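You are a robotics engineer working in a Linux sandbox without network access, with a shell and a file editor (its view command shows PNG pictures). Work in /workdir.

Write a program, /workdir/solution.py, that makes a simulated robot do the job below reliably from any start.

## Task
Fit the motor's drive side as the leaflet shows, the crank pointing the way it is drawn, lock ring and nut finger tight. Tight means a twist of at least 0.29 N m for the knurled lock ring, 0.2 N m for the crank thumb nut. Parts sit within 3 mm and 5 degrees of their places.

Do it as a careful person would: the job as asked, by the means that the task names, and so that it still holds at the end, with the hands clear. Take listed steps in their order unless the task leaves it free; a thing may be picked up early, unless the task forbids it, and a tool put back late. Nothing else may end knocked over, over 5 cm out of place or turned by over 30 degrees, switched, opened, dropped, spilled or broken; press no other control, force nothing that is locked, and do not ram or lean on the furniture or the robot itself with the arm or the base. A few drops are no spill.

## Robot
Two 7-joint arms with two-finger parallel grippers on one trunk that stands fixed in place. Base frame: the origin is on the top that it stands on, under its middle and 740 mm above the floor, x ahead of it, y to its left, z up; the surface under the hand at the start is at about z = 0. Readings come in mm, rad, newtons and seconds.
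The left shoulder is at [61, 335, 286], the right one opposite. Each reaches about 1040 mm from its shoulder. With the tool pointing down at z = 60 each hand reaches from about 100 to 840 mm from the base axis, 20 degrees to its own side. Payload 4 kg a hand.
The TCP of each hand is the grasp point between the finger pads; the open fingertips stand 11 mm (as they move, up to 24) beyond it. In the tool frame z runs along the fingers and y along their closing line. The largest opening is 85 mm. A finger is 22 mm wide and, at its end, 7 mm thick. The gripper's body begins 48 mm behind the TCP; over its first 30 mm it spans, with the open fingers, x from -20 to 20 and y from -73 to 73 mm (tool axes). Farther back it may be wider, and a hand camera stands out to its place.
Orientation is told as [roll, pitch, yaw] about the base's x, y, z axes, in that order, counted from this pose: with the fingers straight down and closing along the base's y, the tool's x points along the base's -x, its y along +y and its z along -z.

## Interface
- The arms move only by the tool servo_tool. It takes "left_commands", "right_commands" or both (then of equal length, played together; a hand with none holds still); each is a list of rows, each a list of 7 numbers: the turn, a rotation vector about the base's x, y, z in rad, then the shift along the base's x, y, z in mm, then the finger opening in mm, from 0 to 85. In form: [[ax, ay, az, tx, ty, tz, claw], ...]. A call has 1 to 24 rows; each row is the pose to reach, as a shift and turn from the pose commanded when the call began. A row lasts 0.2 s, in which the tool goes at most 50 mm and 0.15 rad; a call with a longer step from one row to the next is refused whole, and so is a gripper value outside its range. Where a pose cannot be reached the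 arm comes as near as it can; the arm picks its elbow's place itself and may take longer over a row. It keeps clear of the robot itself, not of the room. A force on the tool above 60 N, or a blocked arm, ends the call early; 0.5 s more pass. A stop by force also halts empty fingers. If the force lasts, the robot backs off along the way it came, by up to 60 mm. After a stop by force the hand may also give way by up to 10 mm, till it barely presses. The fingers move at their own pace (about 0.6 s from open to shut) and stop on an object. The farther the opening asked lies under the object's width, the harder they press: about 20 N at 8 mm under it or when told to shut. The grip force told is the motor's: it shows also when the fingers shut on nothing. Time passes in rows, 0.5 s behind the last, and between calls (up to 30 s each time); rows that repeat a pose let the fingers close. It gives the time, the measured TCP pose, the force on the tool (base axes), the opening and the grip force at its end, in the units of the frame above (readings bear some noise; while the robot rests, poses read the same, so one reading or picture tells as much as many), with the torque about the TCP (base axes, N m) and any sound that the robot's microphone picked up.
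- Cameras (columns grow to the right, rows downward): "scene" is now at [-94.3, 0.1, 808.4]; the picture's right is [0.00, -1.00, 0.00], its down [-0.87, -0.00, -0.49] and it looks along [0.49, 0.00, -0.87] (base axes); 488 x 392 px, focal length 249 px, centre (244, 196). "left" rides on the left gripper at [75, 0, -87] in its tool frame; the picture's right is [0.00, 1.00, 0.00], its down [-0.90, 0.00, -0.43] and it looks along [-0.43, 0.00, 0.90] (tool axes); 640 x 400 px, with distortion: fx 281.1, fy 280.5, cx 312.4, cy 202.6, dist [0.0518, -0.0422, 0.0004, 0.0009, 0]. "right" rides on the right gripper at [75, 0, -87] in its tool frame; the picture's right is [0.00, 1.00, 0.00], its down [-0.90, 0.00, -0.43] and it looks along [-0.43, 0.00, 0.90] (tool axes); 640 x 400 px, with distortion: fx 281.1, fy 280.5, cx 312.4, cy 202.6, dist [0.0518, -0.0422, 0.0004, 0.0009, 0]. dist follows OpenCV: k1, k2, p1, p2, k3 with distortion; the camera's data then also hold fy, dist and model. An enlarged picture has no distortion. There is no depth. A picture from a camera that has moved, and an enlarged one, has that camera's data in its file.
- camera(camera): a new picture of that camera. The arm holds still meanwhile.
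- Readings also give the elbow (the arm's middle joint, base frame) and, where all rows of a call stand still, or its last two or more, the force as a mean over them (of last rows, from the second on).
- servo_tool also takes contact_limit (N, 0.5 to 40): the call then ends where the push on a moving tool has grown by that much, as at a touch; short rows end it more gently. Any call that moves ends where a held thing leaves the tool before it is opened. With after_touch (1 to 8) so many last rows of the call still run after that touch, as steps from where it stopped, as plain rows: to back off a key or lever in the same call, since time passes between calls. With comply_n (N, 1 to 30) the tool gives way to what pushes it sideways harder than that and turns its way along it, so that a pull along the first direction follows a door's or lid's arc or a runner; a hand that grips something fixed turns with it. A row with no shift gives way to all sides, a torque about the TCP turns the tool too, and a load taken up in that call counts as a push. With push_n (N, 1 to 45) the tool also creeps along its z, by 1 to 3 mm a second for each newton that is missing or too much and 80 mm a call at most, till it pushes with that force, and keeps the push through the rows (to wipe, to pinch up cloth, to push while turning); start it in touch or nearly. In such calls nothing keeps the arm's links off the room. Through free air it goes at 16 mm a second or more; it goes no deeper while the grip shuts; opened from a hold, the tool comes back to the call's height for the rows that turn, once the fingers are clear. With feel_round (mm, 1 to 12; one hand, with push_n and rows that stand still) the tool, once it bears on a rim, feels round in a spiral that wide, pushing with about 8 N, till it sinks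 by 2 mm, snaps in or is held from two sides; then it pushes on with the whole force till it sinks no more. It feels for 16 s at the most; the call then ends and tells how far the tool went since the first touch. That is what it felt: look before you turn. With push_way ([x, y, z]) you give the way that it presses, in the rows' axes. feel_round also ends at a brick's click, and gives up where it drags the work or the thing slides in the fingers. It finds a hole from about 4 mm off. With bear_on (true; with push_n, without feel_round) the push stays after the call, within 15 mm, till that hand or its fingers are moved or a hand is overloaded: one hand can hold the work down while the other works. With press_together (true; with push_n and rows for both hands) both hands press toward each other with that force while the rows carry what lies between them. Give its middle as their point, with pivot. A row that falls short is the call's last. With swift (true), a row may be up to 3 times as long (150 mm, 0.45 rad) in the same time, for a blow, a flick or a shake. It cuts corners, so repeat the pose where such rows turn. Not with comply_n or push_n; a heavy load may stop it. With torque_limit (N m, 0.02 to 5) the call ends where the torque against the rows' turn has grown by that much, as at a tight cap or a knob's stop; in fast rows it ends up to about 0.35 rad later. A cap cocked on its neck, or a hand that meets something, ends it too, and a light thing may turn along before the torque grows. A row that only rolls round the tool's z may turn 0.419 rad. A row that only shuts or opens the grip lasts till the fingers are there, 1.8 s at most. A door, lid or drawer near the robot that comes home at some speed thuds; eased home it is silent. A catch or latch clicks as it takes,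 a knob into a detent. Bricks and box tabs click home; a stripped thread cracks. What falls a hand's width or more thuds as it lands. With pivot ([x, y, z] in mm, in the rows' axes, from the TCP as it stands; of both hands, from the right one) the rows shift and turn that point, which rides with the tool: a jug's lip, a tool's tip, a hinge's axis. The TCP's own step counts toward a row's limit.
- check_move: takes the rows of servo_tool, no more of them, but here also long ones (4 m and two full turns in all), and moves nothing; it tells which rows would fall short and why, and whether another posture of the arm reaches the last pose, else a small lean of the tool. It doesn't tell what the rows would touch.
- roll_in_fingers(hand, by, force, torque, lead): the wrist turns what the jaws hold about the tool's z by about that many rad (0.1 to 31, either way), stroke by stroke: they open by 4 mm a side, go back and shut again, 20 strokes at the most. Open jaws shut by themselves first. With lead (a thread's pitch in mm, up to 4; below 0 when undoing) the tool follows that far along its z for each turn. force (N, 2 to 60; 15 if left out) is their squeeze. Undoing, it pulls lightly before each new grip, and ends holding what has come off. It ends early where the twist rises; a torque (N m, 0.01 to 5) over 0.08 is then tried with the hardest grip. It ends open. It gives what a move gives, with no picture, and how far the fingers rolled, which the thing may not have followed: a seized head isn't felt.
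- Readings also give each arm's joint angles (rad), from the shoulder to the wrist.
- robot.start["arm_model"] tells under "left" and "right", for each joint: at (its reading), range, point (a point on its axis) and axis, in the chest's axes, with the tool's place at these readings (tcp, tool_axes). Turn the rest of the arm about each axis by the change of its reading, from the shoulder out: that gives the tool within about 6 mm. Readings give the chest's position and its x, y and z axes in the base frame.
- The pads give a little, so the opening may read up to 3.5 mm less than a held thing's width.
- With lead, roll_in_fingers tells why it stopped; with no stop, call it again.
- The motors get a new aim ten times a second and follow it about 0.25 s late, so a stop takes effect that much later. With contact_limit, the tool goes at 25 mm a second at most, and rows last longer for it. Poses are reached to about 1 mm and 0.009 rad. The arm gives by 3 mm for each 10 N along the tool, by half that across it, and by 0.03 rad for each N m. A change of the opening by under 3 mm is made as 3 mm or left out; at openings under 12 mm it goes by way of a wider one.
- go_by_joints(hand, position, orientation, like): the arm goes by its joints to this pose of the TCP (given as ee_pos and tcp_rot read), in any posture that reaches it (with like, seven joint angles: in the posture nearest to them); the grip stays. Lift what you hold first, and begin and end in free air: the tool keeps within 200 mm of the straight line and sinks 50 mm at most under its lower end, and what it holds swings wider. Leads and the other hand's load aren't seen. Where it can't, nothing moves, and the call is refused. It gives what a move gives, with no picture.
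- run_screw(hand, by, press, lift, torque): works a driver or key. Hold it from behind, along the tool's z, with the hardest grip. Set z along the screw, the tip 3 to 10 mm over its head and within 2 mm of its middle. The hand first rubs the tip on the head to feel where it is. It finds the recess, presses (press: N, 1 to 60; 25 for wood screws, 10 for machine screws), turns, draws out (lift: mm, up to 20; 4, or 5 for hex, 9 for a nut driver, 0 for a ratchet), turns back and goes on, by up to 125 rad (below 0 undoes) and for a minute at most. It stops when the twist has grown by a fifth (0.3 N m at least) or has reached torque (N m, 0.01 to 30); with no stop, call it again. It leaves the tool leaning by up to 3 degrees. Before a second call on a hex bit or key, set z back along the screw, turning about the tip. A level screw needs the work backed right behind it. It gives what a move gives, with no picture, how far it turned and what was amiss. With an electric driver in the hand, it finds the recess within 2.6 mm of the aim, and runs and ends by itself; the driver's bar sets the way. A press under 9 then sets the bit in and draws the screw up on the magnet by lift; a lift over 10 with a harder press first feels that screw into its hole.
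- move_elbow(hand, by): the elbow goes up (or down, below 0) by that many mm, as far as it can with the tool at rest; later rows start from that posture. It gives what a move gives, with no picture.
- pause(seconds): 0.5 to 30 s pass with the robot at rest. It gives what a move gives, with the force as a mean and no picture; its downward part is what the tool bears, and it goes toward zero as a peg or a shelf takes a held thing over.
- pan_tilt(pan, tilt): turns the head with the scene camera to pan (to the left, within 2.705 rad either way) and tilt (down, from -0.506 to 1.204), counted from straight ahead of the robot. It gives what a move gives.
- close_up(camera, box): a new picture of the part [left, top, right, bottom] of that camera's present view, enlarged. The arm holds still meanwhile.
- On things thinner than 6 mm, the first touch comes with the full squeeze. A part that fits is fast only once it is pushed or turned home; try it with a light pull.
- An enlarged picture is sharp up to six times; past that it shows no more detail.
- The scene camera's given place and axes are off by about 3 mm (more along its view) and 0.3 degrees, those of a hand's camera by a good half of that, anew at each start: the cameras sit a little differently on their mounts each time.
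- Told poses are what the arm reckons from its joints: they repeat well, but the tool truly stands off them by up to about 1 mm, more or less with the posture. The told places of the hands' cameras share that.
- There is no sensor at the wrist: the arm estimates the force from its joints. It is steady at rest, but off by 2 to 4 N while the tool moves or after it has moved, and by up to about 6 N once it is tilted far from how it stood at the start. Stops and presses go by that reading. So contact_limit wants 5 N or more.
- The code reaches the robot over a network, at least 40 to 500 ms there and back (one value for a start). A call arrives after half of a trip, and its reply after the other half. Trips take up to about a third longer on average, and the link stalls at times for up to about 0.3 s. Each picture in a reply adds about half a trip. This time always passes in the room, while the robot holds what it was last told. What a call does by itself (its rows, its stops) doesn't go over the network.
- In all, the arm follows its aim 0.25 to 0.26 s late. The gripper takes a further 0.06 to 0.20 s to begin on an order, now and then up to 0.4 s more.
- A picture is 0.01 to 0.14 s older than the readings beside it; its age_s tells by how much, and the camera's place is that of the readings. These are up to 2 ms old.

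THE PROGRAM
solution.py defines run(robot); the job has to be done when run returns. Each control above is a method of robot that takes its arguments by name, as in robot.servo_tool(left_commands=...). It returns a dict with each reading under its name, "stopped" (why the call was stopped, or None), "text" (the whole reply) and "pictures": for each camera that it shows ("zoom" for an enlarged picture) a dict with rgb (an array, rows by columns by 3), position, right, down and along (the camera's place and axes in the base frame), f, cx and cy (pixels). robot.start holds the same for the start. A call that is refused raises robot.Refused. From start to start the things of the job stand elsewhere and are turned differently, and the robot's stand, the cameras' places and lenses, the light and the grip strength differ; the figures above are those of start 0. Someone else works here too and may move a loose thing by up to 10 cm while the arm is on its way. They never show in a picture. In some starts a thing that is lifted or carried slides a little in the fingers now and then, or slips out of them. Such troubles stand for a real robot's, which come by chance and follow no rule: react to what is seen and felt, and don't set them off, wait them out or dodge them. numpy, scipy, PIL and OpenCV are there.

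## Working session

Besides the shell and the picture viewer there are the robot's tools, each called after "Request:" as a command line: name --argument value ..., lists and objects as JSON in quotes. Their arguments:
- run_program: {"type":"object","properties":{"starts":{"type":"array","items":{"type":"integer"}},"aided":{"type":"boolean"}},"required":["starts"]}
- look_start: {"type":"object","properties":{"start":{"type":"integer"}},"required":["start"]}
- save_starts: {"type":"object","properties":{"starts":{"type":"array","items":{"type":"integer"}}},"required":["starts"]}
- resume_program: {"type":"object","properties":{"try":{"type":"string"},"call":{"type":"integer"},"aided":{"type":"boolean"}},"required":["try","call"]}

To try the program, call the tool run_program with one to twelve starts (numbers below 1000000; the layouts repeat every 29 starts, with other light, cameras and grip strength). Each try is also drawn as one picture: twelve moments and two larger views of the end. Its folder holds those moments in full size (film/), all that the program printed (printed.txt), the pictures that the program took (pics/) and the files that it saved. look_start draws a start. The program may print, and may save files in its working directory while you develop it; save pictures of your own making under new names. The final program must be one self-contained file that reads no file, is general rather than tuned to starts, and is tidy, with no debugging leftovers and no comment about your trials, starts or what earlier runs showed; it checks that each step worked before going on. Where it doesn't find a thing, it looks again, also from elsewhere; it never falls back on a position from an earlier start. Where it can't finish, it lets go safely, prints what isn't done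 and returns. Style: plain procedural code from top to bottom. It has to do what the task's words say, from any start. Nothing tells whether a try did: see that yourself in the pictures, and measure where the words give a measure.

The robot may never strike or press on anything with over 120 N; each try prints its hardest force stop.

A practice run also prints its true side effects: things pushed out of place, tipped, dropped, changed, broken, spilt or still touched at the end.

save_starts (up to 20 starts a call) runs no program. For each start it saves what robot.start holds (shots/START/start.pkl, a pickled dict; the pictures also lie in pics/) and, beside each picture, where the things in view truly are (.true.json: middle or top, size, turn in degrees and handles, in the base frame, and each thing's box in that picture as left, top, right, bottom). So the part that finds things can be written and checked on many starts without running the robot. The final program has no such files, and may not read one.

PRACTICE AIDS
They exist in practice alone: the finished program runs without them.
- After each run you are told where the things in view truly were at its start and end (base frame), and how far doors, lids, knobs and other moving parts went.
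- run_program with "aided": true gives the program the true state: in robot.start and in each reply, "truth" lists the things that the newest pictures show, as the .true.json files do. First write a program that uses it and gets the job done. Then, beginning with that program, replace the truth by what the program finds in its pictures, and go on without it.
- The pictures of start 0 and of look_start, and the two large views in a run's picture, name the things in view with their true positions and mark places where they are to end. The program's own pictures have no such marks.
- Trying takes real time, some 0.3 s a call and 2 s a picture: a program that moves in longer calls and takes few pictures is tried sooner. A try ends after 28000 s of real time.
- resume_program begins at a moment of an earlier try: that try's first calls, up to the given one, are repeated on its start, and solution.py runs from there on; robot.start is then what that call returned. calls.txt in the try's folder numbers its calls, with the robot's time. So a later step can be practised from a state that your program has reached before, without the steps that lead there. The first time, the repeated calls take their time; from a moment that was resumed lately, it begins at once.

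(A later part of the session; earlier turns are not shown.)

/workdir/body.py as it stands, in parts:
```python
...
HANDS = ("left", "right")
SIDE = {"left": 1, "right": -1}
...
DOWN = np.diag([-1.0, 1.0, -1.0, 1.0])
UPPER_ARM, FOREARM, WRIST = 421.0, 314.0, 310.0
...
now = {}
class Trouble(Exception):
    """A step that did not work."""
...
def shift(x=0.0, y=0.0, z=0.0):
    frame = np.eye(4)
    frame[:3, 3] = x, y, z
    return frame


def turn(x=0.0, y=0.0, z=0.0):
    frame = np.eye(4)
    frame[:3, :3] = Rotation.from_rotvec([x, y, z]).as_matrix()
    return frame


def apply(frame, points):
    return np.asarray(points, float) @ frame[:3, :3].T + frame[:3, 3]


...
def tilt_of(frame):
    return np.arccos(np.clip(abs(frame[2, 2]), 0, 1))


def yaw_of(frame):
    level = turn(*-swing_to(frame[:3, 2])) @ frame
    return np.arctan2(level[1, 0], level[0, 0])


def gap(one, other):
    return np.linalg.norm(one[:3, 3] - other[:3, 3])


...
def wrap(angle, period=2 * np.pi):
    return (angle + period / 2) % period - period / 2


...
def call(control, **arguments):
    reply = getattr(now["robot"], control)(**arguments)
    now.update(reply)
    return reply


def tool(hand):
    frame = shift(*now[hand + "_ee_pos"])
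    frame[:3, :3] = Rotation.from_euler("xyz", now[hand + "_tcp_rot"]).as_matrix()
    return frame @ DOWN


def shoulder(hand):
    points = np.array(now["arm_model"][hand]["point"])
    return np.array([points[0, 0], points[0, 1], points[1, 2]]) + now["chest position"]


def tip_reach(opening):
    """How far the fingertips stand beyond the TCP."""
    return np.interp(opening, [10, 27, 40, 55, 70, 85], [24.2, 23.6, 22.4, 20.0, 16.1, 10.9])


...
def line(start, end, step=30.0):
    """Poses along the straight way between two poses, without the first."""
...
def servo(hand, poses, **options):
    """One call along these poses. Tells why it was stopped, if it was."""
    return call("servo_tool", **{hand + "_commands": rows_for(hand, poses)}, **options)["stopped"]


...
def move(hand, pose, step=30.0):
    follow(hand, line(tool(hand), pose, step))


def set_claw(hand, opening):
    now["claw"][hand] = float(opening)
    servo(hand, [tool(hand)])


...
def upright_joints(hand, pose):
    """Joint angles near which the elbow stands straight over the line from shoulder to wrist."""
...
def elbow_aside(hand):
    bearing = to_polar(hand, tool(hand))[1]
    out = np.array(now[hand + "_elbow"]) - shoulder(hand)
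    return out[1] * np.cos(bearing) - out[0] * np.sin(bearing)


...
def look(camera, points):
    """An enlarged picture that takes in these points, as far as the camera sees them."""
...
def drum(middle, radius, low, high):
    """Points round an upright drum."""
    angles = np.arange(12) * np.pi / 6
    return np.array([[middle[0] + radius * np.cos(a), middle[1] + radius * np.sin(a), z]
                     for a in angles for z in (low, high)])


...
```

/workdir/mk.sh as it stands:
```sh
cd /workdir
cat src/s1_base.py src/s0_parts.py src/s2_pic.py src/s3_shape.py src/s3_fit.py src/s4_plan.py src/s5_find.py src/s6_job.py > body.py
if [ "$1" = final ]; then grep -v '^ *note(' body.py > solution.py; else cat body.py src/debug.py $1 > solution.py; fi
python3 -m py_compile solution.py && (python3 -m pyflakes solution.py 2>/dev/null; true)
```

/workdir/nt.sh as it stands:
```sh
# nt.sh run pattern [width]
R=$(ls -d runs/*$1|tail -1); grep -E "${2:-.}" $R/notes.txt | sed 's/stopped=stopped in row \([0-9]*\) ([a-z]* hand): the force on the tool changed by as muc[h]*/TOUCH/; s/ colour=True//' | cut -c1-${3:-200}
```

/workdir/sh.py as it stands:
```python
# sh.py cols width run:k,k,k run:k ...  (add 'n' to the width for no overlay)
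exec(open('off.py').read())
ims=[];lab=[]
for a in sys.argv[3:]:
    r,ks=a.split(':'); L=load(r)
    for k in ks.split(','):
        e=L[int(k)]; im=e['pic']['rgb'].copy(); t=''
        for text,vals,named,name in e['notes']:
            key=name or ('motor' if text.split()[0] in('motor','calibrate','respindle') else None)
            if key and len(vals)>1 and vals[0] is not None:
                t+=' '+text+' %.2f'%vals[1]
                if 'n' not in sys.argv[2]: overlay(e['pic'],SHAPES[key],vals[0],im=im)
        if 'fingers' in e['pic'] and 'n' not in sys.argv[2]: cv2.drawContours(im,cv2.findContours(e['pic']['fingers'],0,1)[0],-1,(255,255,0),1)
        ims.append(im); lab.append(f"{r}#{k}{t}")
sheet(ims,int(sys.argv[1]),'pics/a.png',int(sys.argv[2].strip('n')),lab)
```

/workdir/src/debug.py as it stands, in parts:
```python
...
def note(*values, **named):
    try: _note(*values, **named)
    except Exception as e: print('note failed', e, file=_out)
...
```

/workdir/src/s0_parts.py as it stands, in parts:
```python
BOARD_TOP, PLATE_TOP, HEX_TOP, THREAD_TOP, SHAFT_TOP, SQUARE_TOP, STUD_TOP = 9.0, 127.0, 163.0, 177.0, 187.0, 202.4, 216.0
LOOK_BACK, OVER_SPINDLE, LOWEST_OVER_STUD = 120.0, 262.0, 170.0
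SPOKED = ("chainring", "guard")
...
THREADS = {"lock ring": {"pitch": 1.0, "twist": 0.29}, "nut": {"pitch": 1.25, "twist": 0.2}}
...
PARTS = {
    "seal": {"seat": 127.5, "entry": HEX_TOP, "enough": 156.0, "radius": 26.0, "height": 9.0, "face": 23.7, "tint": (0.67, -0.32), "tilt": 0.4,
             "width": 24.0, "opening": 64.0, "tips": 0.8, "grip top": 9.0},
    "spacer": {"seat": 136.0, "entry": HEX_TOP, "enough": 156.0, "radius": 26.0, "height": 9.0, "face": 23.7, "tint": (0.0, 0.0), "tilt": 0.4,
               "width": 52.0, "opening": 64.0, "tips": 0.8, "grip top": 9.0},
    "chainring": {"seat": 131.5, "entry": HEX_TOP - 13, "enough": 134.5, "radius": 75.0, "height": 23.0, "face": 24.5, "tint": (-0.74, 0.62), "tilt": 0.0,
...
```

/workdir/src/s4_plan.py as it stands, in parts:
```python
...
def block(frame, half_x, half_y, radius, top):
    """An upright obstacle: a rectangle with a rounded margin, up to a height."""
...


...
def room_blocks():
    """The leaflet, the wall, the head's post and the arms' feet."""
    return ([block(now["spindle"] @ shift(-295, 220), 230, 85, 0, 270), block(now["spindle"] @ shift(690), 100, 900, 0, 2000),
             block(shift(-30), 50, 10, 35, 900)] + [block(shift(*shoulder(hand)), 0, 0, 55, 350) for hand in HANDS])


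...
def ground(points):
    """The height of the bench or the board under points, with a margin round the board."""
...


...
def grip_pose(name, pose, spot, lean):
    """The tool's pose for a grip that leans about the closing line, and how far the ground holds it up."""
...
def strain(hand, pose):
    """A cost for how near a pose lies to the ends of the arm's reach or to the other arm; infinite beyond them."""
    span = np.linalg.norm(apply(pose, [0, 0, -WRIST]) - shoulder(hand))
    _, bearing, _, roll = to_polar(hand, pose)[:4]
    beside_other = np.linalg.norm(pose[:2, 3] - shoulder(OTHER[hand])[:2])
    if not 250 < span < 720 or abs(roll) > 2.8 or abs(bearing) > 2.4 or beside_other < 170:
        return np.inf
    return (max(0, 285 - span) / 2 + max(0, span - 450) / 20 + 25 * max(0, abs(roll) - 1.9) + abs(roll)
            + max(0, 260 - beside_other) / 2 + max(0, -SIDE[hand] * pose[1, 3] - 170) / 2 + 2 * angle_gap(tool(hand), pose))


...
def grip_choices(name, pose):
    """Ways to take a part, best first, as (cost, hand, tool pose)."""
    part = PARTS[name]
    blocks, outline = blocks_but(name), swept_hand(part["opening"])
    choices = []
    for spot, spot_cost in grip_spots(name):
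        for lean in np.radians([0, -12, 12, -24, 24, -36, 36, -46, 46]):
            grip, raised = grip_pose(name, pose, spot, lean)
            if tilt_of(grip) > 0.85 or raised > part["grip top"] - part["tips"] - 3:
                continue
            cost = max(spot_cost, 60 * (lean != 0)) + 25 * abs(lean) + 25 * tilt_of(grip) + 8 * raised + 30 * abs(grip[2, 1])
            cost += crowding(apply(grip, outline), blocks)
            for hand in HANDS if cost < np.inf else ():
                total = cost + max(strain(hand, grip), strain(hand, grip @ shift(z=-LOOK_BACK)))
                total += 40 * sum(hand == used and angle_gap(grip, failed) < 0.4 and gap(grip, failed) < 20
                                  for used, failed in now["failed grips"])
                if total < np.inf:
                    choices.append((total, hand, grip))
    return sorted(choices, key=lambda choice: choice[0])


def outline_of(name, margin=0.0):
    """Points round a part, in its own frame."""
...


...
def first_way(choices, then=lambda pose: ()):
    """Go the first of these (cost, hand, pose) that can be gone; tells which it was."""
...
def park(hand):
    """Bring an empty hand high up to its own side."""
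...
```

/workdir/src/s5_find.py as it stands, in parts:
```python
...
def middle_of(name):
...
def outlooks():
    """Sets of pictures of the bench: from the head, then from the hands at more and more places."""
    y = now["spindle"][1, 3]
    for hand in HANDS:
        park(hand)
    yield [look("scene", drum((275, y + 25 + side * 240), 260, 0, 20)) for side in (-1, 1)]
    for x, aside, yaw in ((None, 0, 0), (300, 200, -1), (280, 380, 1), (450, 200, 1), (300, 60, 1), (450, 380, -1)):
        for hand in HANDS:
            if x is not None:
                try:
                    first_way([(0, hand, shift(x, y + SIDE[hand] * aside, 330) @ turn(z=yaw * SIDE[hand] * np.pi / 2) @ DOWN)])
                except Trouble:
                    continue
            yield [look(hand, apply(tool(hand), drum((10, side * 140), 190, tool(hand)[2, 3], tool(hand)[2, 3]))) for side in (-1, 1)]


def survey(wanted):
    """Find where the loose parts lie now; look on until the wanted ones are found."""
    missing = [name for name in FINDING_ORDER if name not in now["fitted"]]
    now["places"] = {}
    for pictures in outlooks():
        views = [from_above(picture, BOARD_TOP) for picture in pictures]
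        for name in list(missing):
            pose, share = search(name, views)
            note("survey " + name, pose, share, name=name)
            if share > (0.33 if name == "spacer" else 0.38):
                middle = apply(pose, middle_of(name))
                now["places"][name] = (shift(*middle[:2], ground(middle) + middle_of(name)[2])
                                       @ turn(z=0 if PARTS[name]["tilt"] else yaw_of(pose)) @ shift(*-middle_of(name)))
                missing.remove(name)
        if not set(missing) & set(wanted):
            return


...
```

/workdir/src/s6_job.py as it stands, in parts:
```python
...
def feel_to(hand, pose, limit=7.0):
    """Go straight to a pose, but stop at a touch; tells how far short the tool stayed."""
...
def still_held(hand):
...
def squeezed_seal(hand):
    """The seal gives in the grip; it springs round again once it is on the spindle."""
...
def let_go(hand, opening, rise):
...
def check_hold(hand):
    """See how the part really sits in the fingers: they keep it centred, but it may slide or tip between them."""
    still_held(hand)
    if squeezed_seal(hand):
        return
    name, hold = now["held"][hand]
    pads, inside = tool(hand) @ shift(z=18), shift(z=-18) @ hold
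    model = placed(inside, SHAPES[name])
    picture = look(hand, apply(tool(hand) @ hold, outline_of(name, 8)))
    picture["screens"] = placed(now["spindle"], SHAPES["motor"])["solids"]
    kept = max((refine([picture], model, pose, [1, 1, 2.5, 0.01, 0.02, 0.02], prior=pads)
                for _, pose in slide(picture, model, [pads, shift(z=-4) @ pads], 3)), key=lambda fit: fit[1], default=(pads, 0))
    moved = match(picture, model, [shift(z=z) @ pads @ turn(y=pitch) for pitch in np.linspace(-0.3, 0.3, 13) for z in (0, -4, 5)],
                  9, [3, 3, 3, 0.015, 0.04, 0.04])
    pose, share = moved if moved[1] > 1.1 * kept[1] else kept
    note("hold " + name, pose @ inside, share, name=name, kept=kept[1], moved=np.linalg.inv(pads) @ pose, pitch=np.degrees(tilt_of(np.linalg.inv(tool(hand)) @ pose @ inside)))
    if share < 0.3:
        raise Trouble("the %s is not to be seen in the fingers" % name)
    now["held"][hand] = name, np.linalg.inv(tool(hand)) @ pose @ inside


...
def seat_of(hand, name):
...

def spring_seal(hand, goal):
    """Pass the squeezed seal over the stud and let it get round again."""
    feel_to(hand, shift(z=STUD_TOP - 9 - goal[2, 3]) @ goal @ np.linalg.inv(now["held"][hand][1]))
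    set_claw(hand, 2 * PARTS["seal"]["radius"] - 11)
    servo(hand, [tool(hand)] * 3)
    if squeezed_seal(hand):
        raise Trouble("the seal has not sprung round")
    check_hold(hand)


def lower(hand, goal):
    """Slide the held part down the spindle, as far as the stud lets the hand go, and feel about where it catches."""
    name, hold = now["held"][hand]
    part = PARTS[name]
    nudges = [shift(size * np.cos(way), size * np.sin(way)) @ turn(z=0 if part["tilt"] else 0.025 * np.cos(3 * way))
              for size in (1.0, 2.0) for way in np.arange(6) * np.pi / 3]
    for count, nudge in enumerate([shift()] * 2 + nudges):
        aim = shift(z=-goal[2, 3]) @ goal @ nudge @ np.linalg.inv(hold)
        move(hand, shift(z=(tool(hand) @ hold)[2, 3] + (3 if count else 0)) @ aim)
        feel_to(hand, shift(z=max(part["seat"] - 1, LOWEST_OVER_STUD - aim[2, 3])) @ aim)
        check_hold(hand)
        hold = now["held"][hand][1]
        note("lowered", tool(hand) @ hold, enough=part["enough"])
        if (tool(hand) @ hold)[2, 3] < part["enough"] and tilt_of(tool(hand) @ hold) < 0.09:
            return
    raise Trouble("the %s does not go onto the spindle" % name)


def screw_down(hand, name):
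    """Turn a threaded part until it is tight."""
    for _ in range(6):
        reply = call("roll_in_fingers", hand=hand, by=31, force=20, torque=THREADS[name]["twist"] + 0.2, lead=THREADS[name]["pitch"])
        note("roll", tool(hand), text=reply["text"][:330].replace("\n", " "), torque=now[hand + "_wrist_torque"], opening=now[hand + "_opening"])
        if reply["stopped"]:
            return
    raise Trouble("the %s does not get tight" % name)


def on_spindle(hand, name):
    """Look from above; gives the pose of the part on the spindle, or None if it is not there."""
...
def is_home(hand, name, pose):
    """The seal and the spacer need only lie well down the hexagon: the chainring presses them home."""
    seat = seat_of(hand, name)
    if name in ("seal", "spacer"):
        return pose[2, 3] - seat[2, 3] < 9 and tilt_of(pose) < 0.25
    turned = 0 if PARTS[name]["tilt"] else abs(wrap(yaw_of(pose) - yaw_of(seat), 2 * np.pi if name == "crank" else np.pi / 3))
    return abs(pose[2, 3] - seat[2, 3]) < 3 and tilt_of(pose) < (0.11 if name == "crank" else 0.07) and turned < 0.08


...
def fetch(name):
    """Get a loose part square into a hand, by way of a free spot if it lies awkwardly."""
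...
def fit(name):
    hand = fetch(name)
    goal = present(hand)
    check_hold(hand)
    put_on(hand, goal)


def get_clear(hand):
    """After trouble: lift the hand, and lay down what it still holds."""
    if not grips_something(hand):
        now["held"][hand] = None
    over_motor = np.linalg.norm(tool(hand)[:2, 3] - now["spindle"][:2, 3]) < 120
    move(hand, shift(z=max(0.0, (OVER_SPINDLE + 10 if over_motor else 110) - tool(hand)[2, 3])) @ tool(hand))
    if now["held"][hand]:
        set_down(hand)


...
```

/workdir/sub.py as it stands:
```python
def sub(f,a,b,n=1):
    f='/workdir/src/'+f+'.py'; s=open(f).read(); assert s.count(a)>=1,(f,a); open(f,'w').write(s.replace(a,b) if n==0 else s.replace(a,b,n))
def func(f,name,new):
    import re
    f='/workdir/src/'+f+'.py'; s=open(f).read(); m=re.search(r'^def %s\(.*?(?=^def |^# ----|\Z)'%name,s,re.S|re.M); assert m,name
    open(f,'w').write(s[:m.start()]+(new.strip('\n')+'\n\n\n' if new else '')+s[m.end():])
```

View /workdir/pics/a.png

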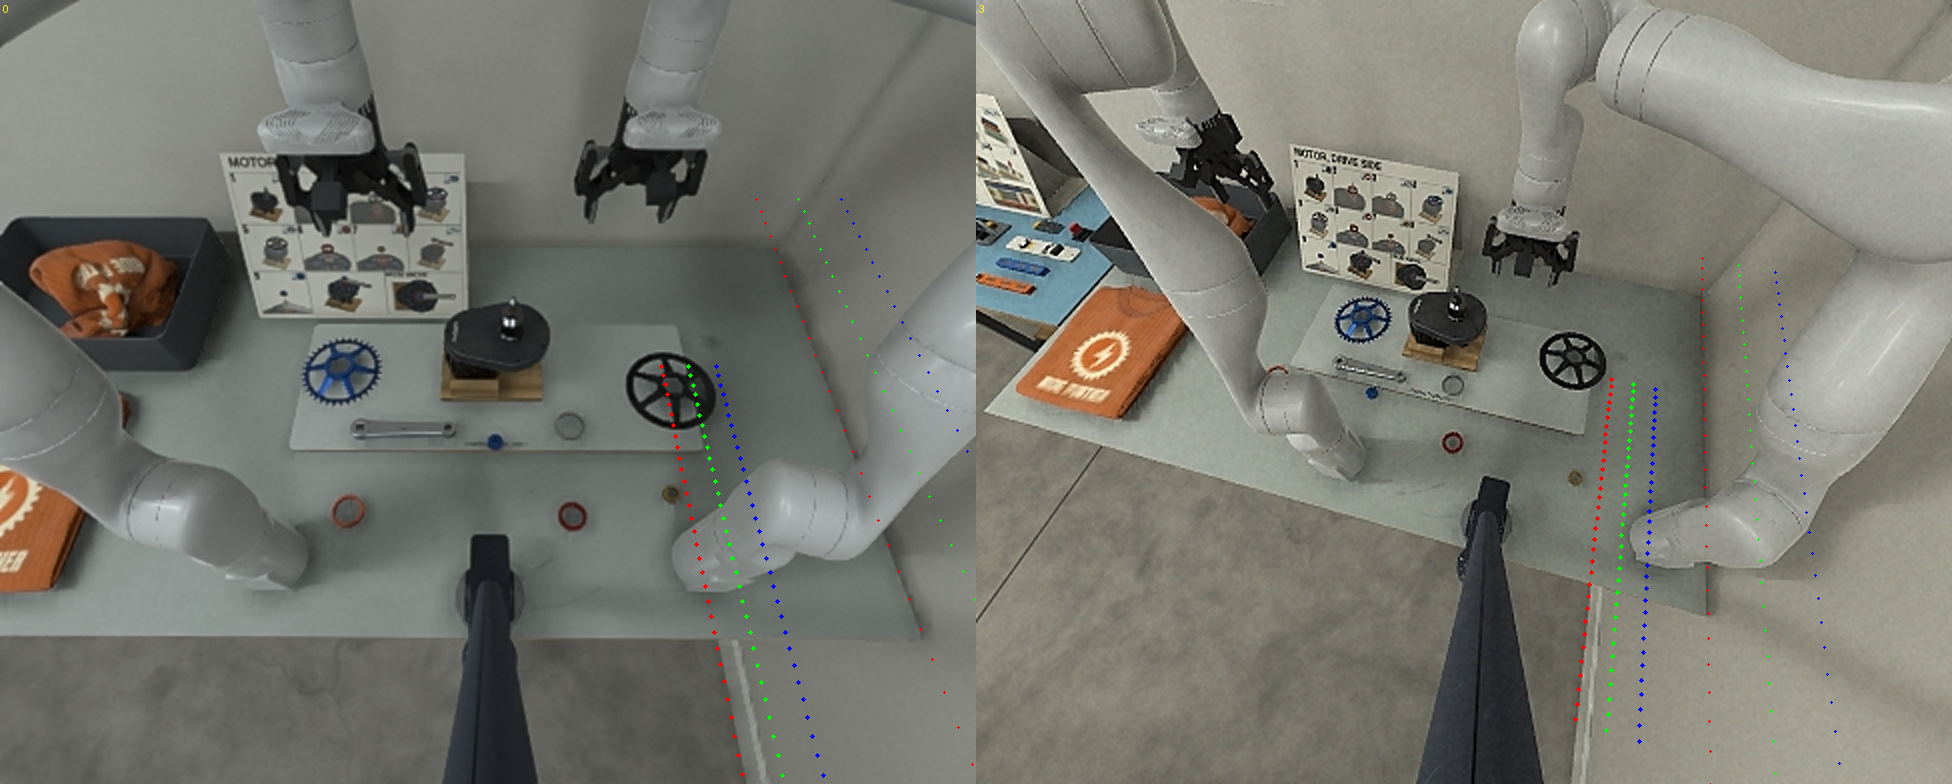

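```bash
cd /workdir && awk '$2>78 && $2<98' runs/027_start34/calls.txt | cut -c1-150; awk '$2>106 && $2<123' runs/027_start33/calls.txt | cut -c1-150; grep -h -A12 "at 2[0-2]\|over \[" runs/025*/notes.txt | head -14 | cut -c1-190; for s in 0 36 30 39 13; do grep -A3 "shut opening=24" runs/027_start$s/notes.txt | grep "hold seal" | cut -c1-200; done
```

```text
52 79.4 s servo_tool
53 80.8 s servo_tool
54 81.1 s check_move
55 85.7 s servo_tool
56 87.3 s servo_tool
57 88.9 s servo_tool
58 90.0 s servo_tool
59 91.2 s servo_tool
60 92.2 s servo_tool
61 93.1 s servo_tool
62 93.2 s check_move
63 96.6 s servo_tool
64 96.6 s close_up
65 96.7 s close_up
68 106.7 s servo_tool
69 108.1 s servo_tool
70 108.2 s check_move
71 112.8 s servo_tool
72 114.3 s servo_tool
73 115.9 s servo_tool
74 117.1 s servo_tool
75 118.3 s servo_tool
76 119.2 s servo_tool
77 120.0 s servo_tool
78 120.0 s check_move
62 #2 over [404.1 -35.3 228.4] tilt(0.3 -0.0) yaw 0.1 opening=24.00 force=35.20 F=[-0.4, 0.5, 0.0]  | true [404.0, -36.0, 230.0] t1 y-173.0 err [0.1 0.7 2.9]
64 #2 feel_to short=0.61 stopped= force=[-0.3, 1.7, 0.7] 
64 #2 at 220 [404.7 -36.0 219.4] tilt(-0.2 0.0) yaw 0.1 opening=24.00 force=34.30 F=[-0.3, 1.7, 0.7]  | true [405.0, -36.0, 221.0] t0 y-173.0 err [-0.3  0.   2.9]
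65 #2 feel_to short=0.24 stopped= force=[0.2, 0.0, 1.6] 
65 #3 at 214 [404.8 -35.9 214.1] tilt(-0.2 0.0) yaw 0.1 opening=38.80 force=37.70 F=[0.2, 0.0, 1.6]  | true [405.0, -36.0, 216.0] t2 y-171.0 err [-0.2  0.1  2.6]
67 #3 feel_to short=0.91 stopped= force=[1.6, 1.2, 0.4] 
67 #3 at 208 [405.5 -36.3 208.1] tilt(0.4 0.0) yaw 0.1 opening=50.80 force=34.90 F=[1.6, 1.2, 0.4]  | true [406.0, -36.0, 211.0] t2 y-172.0 err [-0.5 -0.3  1.6]
68 #3 feel_to short=0.82 stopped= force=[0.8, 0.8, 0.8] 
68 #4 at 202 [403.9 -35.9 202.0] tilt(-0.2 0.0) yaw 0.0 opening=51.50 force=34.70 F=[0.8, 0.8, 0.8]  | true [404.0, -35.0, 205.0] t2 y-172.0 err [-0.1 -0.9  1.5]
70 #4 feel_to short=0.60 stopped= force=[-0.2, 1.7, 0.4] 
70 #4 at 196 [405.1 -36.3 195.6] tilt(-0.2 0.0) yaw 0.0 opening=51.50 force=34.70 F=[-0.2, 1.7, 0.4]  | true [405.0, -36.0, 199.0] t2 y-172.0 err [ 0.1 -0.3  1.1]
71 #4 feel_to short=0.30 stopped= force=[0.1, 1.4, 0.5] 
71 #5 at 188 [404.4 -35.9 188.0] tilt(0.2 0.0) yaw 0.1 opening=51.50 force=35.10 F=[0.1, 1.4, 0.5]  | true [405.0, -35.0, 191.0] t2 y-172.0 err [-0.6 -0.9  1.5]
73 #5 feel_to short=0.65 stopped= force=[0.8, 1.0, 0.8] 
121 #12 hold seal [405.3 -36.1 208.9] tilt(0.4 0.3) yaw 0.1 0.77 kept=0.77 moved=[1.3 0.6 -1.6] tilt(0.1 -0.5) yaw 0.0 pitch=0.31  | true [406.0, -36.0, 214.0] t0 y-22.0 err [-0.7 -0.2 -0.6]
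98 #12 hold seal [404.7 -37.3 209.4] tilt(0.1 0.0) yaw 0.1 0.78 kept=0.78 moved=[0.2 1.0 -2.1] tilt(-0.2 0.1) yaw -0.0 pitch=0.05  | true [405.0, -36.0, 214.0] t0 y95.0 err [-0.3 -1.3 -0.1]
111 #12 hold seal [405.0 -35.2 209.6] tilt(-0.0 0.1) yaw 0.2 0.73 kept=0.73 moved=[0.4 0.1 -2.8] tilt(0.1 -0.0) yaw -0.0 pitch=0.23  | true [405.0, -35.0, 214.0] t0 y172.0 err [ 0.  -0.2  0.1]
116 #12 hold seal [406.8 -34.6 209.4] tilt(0.7 -0.1) yaw -15.3 0.73 kept=0.73 moved=[1.1 0.8 -2.6] tilt(0.2 0.6) yaw -0.0 pitch=0.61  | true [407.0, -34.0, 214.0] t0 y81.0 err [-0.3 -0.6 -0.1]
92 #12 hold seal [404.3 -33.0 209.1] tilt(0.5 -0.4) yaw -44.6 0.71 kept=0.71 moved=[-0.6 -1.1 -2.4] tilt(-0.1 0.5) yaw 0.0 pitch=0.46  | true [405.0, -34.0, 214.0] t0 y176.0 err [-0.8  0.9 -0.4]
```

```bash
cd /workdir && cat > t4.py <<'E'
WHICH='027_start34'
def test(hand):
    now['claw'][hand]=13.
    hold=shift(z=tip_reach(24)+.8)@DOWN
    now['held'][hand]='seal',hold
    def st(t): note(t,tool(hand)@hold,name='seal',opening=now[hand+'_opening'],force=now[hand+'_grasp_force'],F=now[hand+'_ft_force'])
    goal=tool(hand)@hold
    look(hand,apply(tool(hand)@hold,outline_of('seal',16))); st('over')
    for z in (214,207,207,207,200,194,188,182,176):
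        feel_to(hand,shift(z=z-goal[2,3])@goal@np.linalg.inv(hold)); st('at %d'%z)
        look(hand,apply(tool(hand)@hold,outline_of('seal',16))); st('  then')
E
python3 rs.py t4.py 027_start34
```

```text
(no output)
```

Request:
resume_program --try "runs/027_start34" --call 56 --aided true

```text
start 34: the program ran to its end; ended at 98 s after 22 calls; force stops 0; side effects: drive seal is still touched; picture: runs/028_start34/film.png
truly, at the start (base frame, mm): dust seal middle [285.0, 290.0, 14.0], turned -90.0 degrees; chainring spacer middle [295.0, 16.0, 14.0], turned 94.0 degrees; dished chainring middle [415.0, 225.0, 21.0], turned -78.0 degrees; chain guard middle [438.0, -277.0, 20.0], turned -71.0 degrees; spindle bush middle [233.0, -308.0, 10.0], turned -58.0 degrees; short crank middle [275.0, 151.0, 18.0], turned -90.0 degrees; knurled lock ring middle [95.0, -91.0, 6.0], turned 104.0 degrees; crank thumb nut middle [231.0, 8.0, 11.0], turned 79.0 degrees; motor leaflet middle [625.0, 260.0, 133.0], turned -90.0 degrees; cradled motor middle [405.0, -6.0, 113.0], turned -90.0 degrees; drive kit board middle [375.0, -10.0, 5.0], turned -90.0 degrees
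truly, at the end (base frame, mm): dust seal middle [406.0, -36.0, 189.0], turned 172.0 degrees; chainring spacer middle [295.0, 16.0, 14.0], turned 94.0 degrees; dished chainring middle [415.0, 225.0, 21.0], turned -78.0 degrees; chain guard middle [438.0, -277.0, 20.0], turned -71.0 degrees; spindle bush middle [233.0, -308.0, 10.0], turned -58.0 degrees; short crank middle [275.0, 151.0, 18.0], turned -90.0 degrees; knurled lock ring middle [95.0, -91.0, 6.0], turned 104.0 degrees; crank thumb nut middle [231.0, 8.0, 11.0], turned 79.0 degrees; cradled motor middle [405.0, -6.0, 113.0], turned -90.0 degrees; drive kit board middle [375.0, -10.0, 5.0], turned -90.0 degrees; motor leaflet middle [625.0, 260.0, 133.0], turned -90.0 degrees
END fitted 0 t 98 real 193 cpu 0
```

```bash
cd /workdir && sh nt.sh _start34 . 200 | grep -v feel_to; python3 sh.py 4 480n $(basename $(ls -d runs/*_start34 | tail -1)):0,1,2,3,4,5,6,7
```

```text
87 #0 over [404.5 -34.8 228.4] tilt(0.1 -0.1) yaw 119.6 opening=24.00 force=39.40 F=[-2.3, 1.8, -1.0]  | true [406.0, -35.0, 235.0] t0 y175.0 err [-1.5  0.2 -2.1]
89 #0 at 214 [404.6 -34.3 213.6] tilt(0.2 -0.0) yaw 119.6 opening=24.00 force=39.80 F=[-0.7, 0.7, -1.4]  | true [406.0, -35.0, 220.0] t0 y175.0 err [-1.4  0.7 -1.9]
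89 #1   then [404.6 -34.3 213.6] tilt(0.2 -0.0) yaw 119.6 opening=24.00 force=39.80 F=[-0.7, 0.7, -1.4]  | true [406.0, -35.0, 221.0] t0 y175.0 err [-1.4  0.7 -2.9]
90 #1 at 207 [404.6 -34.5 207.0] tilt(0.2 -0.0) yaw 119.6 opening=25.60 force=40.10 F=[-0.6, 0.6, 1.1]  | true [406.0, -35.0, 216.0] t0 y174.0 err [-1.4  0.5 -4.5]
90 #2   then [404.6 -34.5 207.0] tilt(0.2 -0.0) yaw 119.6 opening=25.60 force=40.10 F=[-0.6, 0.6, 1.1]  | true [406.0, -35.0, 216.0] t1 y174.0 err [-1.4  0.5 -4.5]
91 #2 at 207 [404.6 -34.7 207.2] tilt(0.1 -0.1) yaw 119.6 opening=24.00 force=38.50 F=[-0.6, 0.5, 1.1]  | true [406.0, -35.0, 216.0] t0 y174.0 err [-1.4  0.3 -4.3]
91 #3   then [404.6 -34.7 207.2] tilt(0.1 -0.1) yaw 119.6 opening=24.00 force=38.50 F=[-0.6, 0.5, 1.1]  | true [406.0, -35.0, 216.0] t0 y174.0 err [-1.4  0.3 -4.3]
92 #3 at 207 [404.8 -35.7 207.3] tilt(0.1 -0.1) yaw 119.6 opening=24.00 force=38.90 F=[-1.0, 1.1, 1.0]  | true [406.0, -36.0, 216.0] t0 y174.0 err [-1.2  0.3 -4.2]
92 #4   then [404.8 -35.7 207.3] tilt(0.1 -0.1) yaw 119.6 opening=24.00 force=38.90 F=[-1.0, 1.1, 1.0]  | true [406.0, -36.0, 216.0] t0 y174.0 err [-1.2  0.3 -4.2]
93 #4 at 200 [403.6 -34.5 199.6] tilt(-0.5 0.0) yaw 119.6 opening=49.20 force=41.20 F=[-0.1, 1.6, 1.9]  | true [405.0, -35.0, 212.0] t0 y172.0 err [-1.4  0.5 -7.9]
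93 #5   then [403.6 -34.5 199.6] tilt(-0.5 0.0) yaw 119.6 opening=49.20 force=41.20 F=[-0.1, 1.6, 1.9]  | true [405.0, -35.0, 212.0] t0 y172.0 err [-1.4  0.5 -7.9]
94 #5 at 194 [404.6 -34.7 193.6] tilt(0.2 -0.0) yaw 119.6 opening=51.60 force=39.60 F=[-0.4, 1.9, 1.1]  | true [406.0, -36.0, 206.0] t0 y172.0 err [-1.4  1.3 -7.9]
94 #6   then [404.6 -34.7 193.6] tilt(0.2 -0.0) yaw 119.6 opening=51.60 force=39.60 F=[-0.4, 1.9, 1.1]  | true [406.0, -36.0, 206.0] t0 y172.0 err [-1.4  1.3 -7.9]
96 #6 at 188 [404.7 -34.7 188.3] tilt(0.2 -0.0) yaw 119.6 opening=51.60 force=39.80 F=[-1.8, 1.1, 2.5]  | true [407.0, -36.0, 201.0] t0 y172.0 err [-2.3  1.3 -8.2]
96 #7   then [404.7 -34.7 188.3] tilt(0.2 -0.0) yaw 119.6 opening=51.60 force=39.80 F=[-1.8, 1.1, 2.5]  | true [407.0, -36.0, 201.0] t0 y172.0 err [-2.3  1.3 -8.2]
97 #7 at 182 [405.0 -34.2 181.7] tilt(0.3 -0.5) yaw 119.1 opening=51.60 force=39.90 F=[-1.2, 1.0, 0.1]  | true [407.0, -35.0, 194.0] t1 y172.0 err [-2.   0.8 -7.8]
97 #8   then [405.0 -34.2 181.7] tilt(0.3 -0.5) yaw 119.1 opening=51.60 force=39.90 F=[-1.2, 1.0, 0.1]  | true [407.0, -35.0, 194.0] t1 y172.0 err [-2.   0.8 -7.8]
98 #8 at 176 [403.6 -35.5 175.9] tilt(-0.2 0.1) yaw 119.6 opening=51.60 force=39.80 F=[-2.7, 2.0, 0.9]  | true [406.0, -36.0, 189.0] t0 y172.0 err [-2.3  0.5 -8.6]
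98 #9   then [403.6 -35.5 175.9] tilt(-0.2 0.1) yaw 119.6 opening=51.60 force=39.80 F=[-2.7, 2.0, 0.9]  | true [406.0, -36.0, 189.0] t0 y172.0 err [-2.3  0.5 -8.6]
```

View /workdir/pics/a.png

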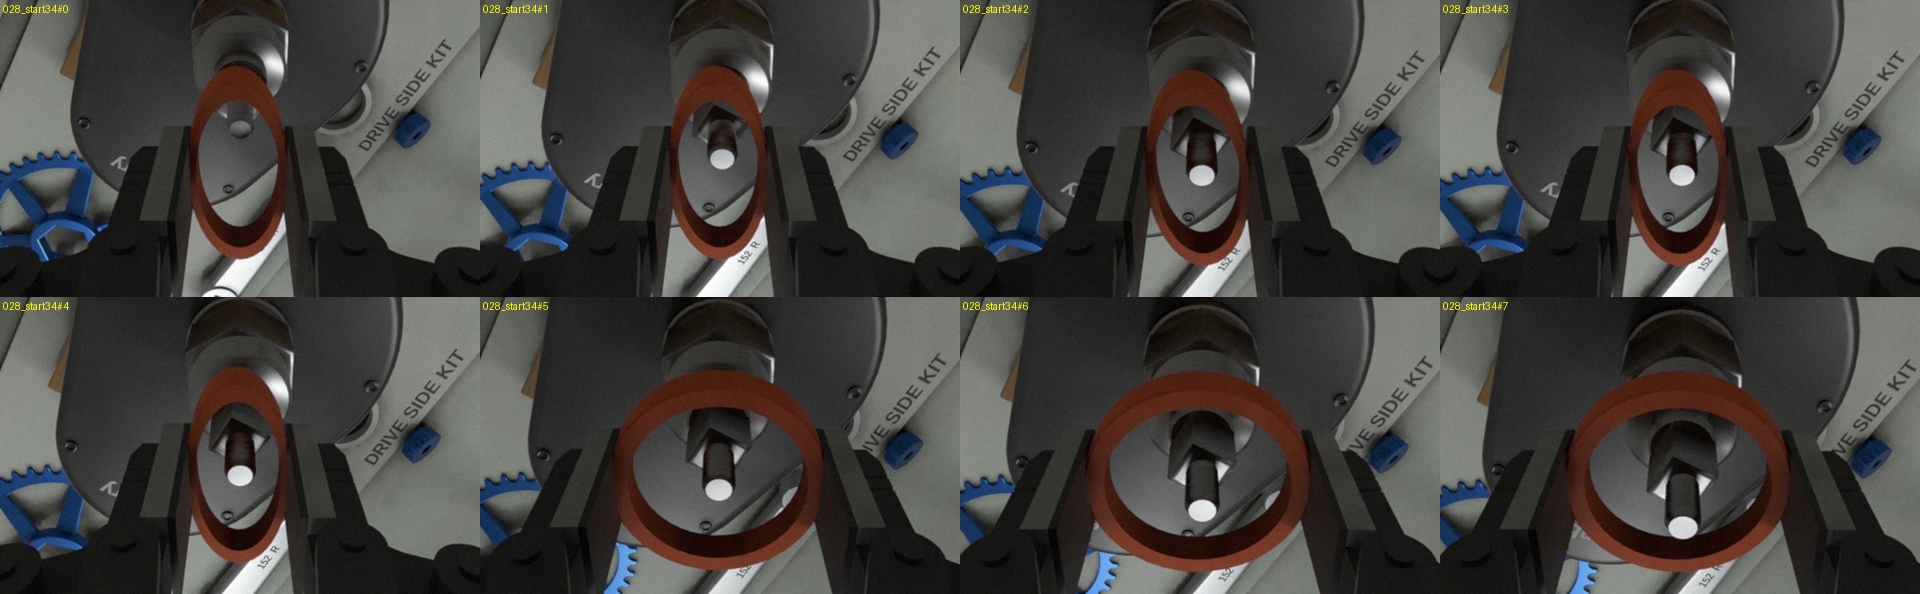

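```bash
cd /workdir && cat > ed.py <<'E'
from sub import *
import re
s=open('src/s0_parts.py').read(); s=re.sub(r', "enough": [0-9.]+','',s); open('src/s0_parts.py','w').write(s)
sub('s0_parts','LOOK_BACK, OVER_SPINDLE, LOWEST_OVER_STUD = 120.0, 262.0, 170.0','LOOK_BACK, OVER_SPINDLE, LOWEST_OVER_STUD, SIDE_WALL = 120.0, 262.0, 170.0, 635.0')
func('s1_base','follow','''
def wall_room(point):
    """How far a point lies from the wall at the bench's right end."""
    return SIDE_WALL - apply(np.linalg.inv(now["spindle"]), point)[0]


def follow(hand, poses):
    """Go along poses; near the wall in short stretches, between which an elbow that has wandered is raised."""
    first = True
    while poses:
        if wall_room(now[hand + "_elbow"]) < 190 and SIDE[hand] * elbow_aside(hand) > 20:
            call("move_elbow", hand=hand, by=60)
            note("elbow raised", elbow=now[hand + "_elbow"], aside=elbow_aside(hand))
        count = int(np.clip((wall_room(now[hand + "_elbow"]) - 100) / 8, 4, 20))
        batch, poses = poses[:count], poses[count:]
        stopped = servo(hand, batch if first else line(tool(hand), batch[0], 45.0)[:4] + batch[1:])
        if stopped:
            raise Trouble("the %s arm was stopped: %s" % (hand, stopped))
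        if gap(tool(hand), batch[-1]) > 12:
            raise Trouble("the %s arm fell short" % hand)
        first = False
''')
sub('s4_plan','''    if not 250 < span < 720 or abs(roll) > 2.8 or abs(bearing) > 2.4 or beside_other < 170:
''','''    elbow = shoulder(hand) + UPPER_ARM * np.sin(upright_joints(hand, pose)[1]) * np.array([np.cos(bearing), np.sin(bearing), 0])
    if not 250 < span < 720 or abs(roll) > 2.8 or abs(bearing) > 2.4 or beside_other < 170 or wall_room(elbow) < 105:
''')
sub('s4_plan','block(now["spindle"] @ shift(690), 100, 900, 0, 2000)','block(now["spindle"] @ shift(SIDE_WALL + 60), 100, 900, 0, 2000)')
sub('s4_plan','[0, -12, 12, -24, 24, -36, 36, -46, 46]','[0, -12, 12, -24, 24, -36, 36, -46, 46, -58, 58, -70, 70]')
sub('s5_find','''ground(middle) + middle_of(name)[2])''','''ground(apply(pose, outline_of(name))).max() + middle_of(name)[2])''')
func('s6_job','spring_seal','''
def spring_seal(hand, goal):
    """Pass the squeezed seal down over the stud until it springs round again."""
    aim = shift(z=-goal[2, 3]) @ goal @ np.linalg.inv(now["held"][hand][1])
    for depth in (7, 12, 17, 22):
        feel_to(hand, shift(z=STUD_TOP - depth) @ aim)
        servo(hand, [tool(hand)] * 3)
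        still_held(hand)
        if not squeezed_seal(hand):
            return check_hold(hand)
    raise Trouble("the seal has not sprung round")
''')
func('s6_job','lower','''
def lower(hand, goal):
    """Slide the held part down the spindle, as far as the stud lets the hand go, and feel about where it catches."""
    name, hold = now["held"][hand]
    part = PARTS[name]
    nudges = [shift()] + [shift(size * np.cos(way), size * np.sin(way)) @ turn(z=0 if part["tilt"] else 0.025 * np.cos(3 * way))
                          for size in (1.0, 2.0) for way in np.arange(6) * np.pi / 3]
    nudge, rise, push = shift(), 0, 7
    while nudges and push < 30:
        aim = shift(z=-goal[2, 3]) @ goal @ nudge @ np.linalg.inv(hold)
        end = max(part["seat"] - 1, LOWEST_OVER_STUD - aim[2, 3])
        move(hand, shift(z=(tool(hand) @ hold)[2, 3] + rise) @ aim)
        feel_to(hand, shift(z=end) @ aim, push)
        check_hold(hand)
        hold, rise = now["held"][hand][1], 3
        pose = tool(hand) @ hold
        note("lowered", pose, end=end)
        if pose[2, 3] > part["entry"] - 2 or tilt_of(pose) > 0.09:
            nudge = nudges.pop(0)
        elif name in THREADS or pose[2, 3] < end + 3.5:
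            return
        else:
            push += 8
    if not nudges:
        raise Trouble("the %s does not go onto the spindle" % name)
''')
sub('s6_job','for z in (0, -4, 5)],','for z in (0, -4, 4, 8)],')
sub('s6_job','''text=reply["text"][:330].replace("\\n", " "), torque=now[hand + "_wrist_torque"], opening=now[hand + "_opening"])
''','''stopped=reply["stopped"], more=str({k: v for k, v in reply.items() if k not in ("text", "pictures", "truth", "stopped", "t") and not k.startswith(("left", "right", "chest", "head"))})[:200])
        if name == "nut": look(hand, drum(now["spindle"][:2, 3], 90, 190, 200)); note("  crank", seat_of(hand, "crank"), name="crank")
''')
sub('s6_job','''    if name in ("seal", "spacer"):
''','''    if name in ("seal", "spacer", "chainring"):
''')
sub('s6_job','The seal and the spacer need only lie well down the hexagon: the chainring presses them home.','The first three parts need only lie well down the hexagon: the guard presses them home.')
sub('s6_job','''def get_clear(hand):''','''def centre_crank():
    """Tightening the nut drags the crank to the end of its play; turn it back to the middle."""
    hand = now["last hand"]
    def tell(text):
        pose = on_spindle(hand, "crank"); note(text, seat_of(hand, "nut"), name="nut"); return pose
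    spindle = now["spindle by"][hand]
    above = shift(*spindle[:2, 3], OVER_SPINDLE + 10) @ turn(z=yaw_of(spindle)) @ DOWN
    first_way([(0, hand, shift(y=-40) @ above)])
    pose = tell("tight")
    grip = grip_pose("crank", shift(*spindle[:2, 3], PARTS["crank"]["seat"] + 1) @ turn(z=yaw_of(pose)), shift(80), 0)[0]
    now["claw"][hand] = 42
    first_way([(0, hand, shift(z=40) @ grip)])
    feel_to(hand, grip)
    set_claw(hand, 14)
    about = shift(*spindle[:2, 3])
    servo(hand, [about @ turn(z=wrap(yaw_of(spindle) - yaw_of(pose)) * share) @ np.linalg.inv(about) @ grip for share in (.25, .5, .75, 1, 1, 1)])
    note("turned", force=now[hand + "_ft_force"], torque=now[hand + "_wrist_torque"])
    let_go(hand, 42, 60)
    set_claw(hand, 85)
    first_way([(0, hand, shift(y=-40) @ above)])
    tell("turned back")
    now["claw"][hand] = 42
    first_way([(0, hand, above)])
    feel_to(hand, shift(z=231 - above[2, 3]) @ above)
    screw_down(hand, "nut")
    let_go(hand, 42, 41)
    set_claw(hand, 85)
    first_way([(0, hand, shift(y=-40) @ above)])
    tell("tight again")


def get_clear(hand):''')
sub('s6_job','''    hand = fetch(name)
    goal''','''    hand = now["last hand"] = fetch(name)
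    goal''')
sub('s6_job','''            return
    for hand in HANDS:
        park(hand)''','''            return
    centre_crank()
    for hand in HANDS:
        park(hand)''')
sub('s6_job','''    if squeezed_seal(hand):
        spring_seal(hand, goal)
''','''    if squeezed_seal(hand):
        spring_seal(hand, goal)
''')
E
python3 ed.py && sh mk.sh
```

```text
(no output)
```

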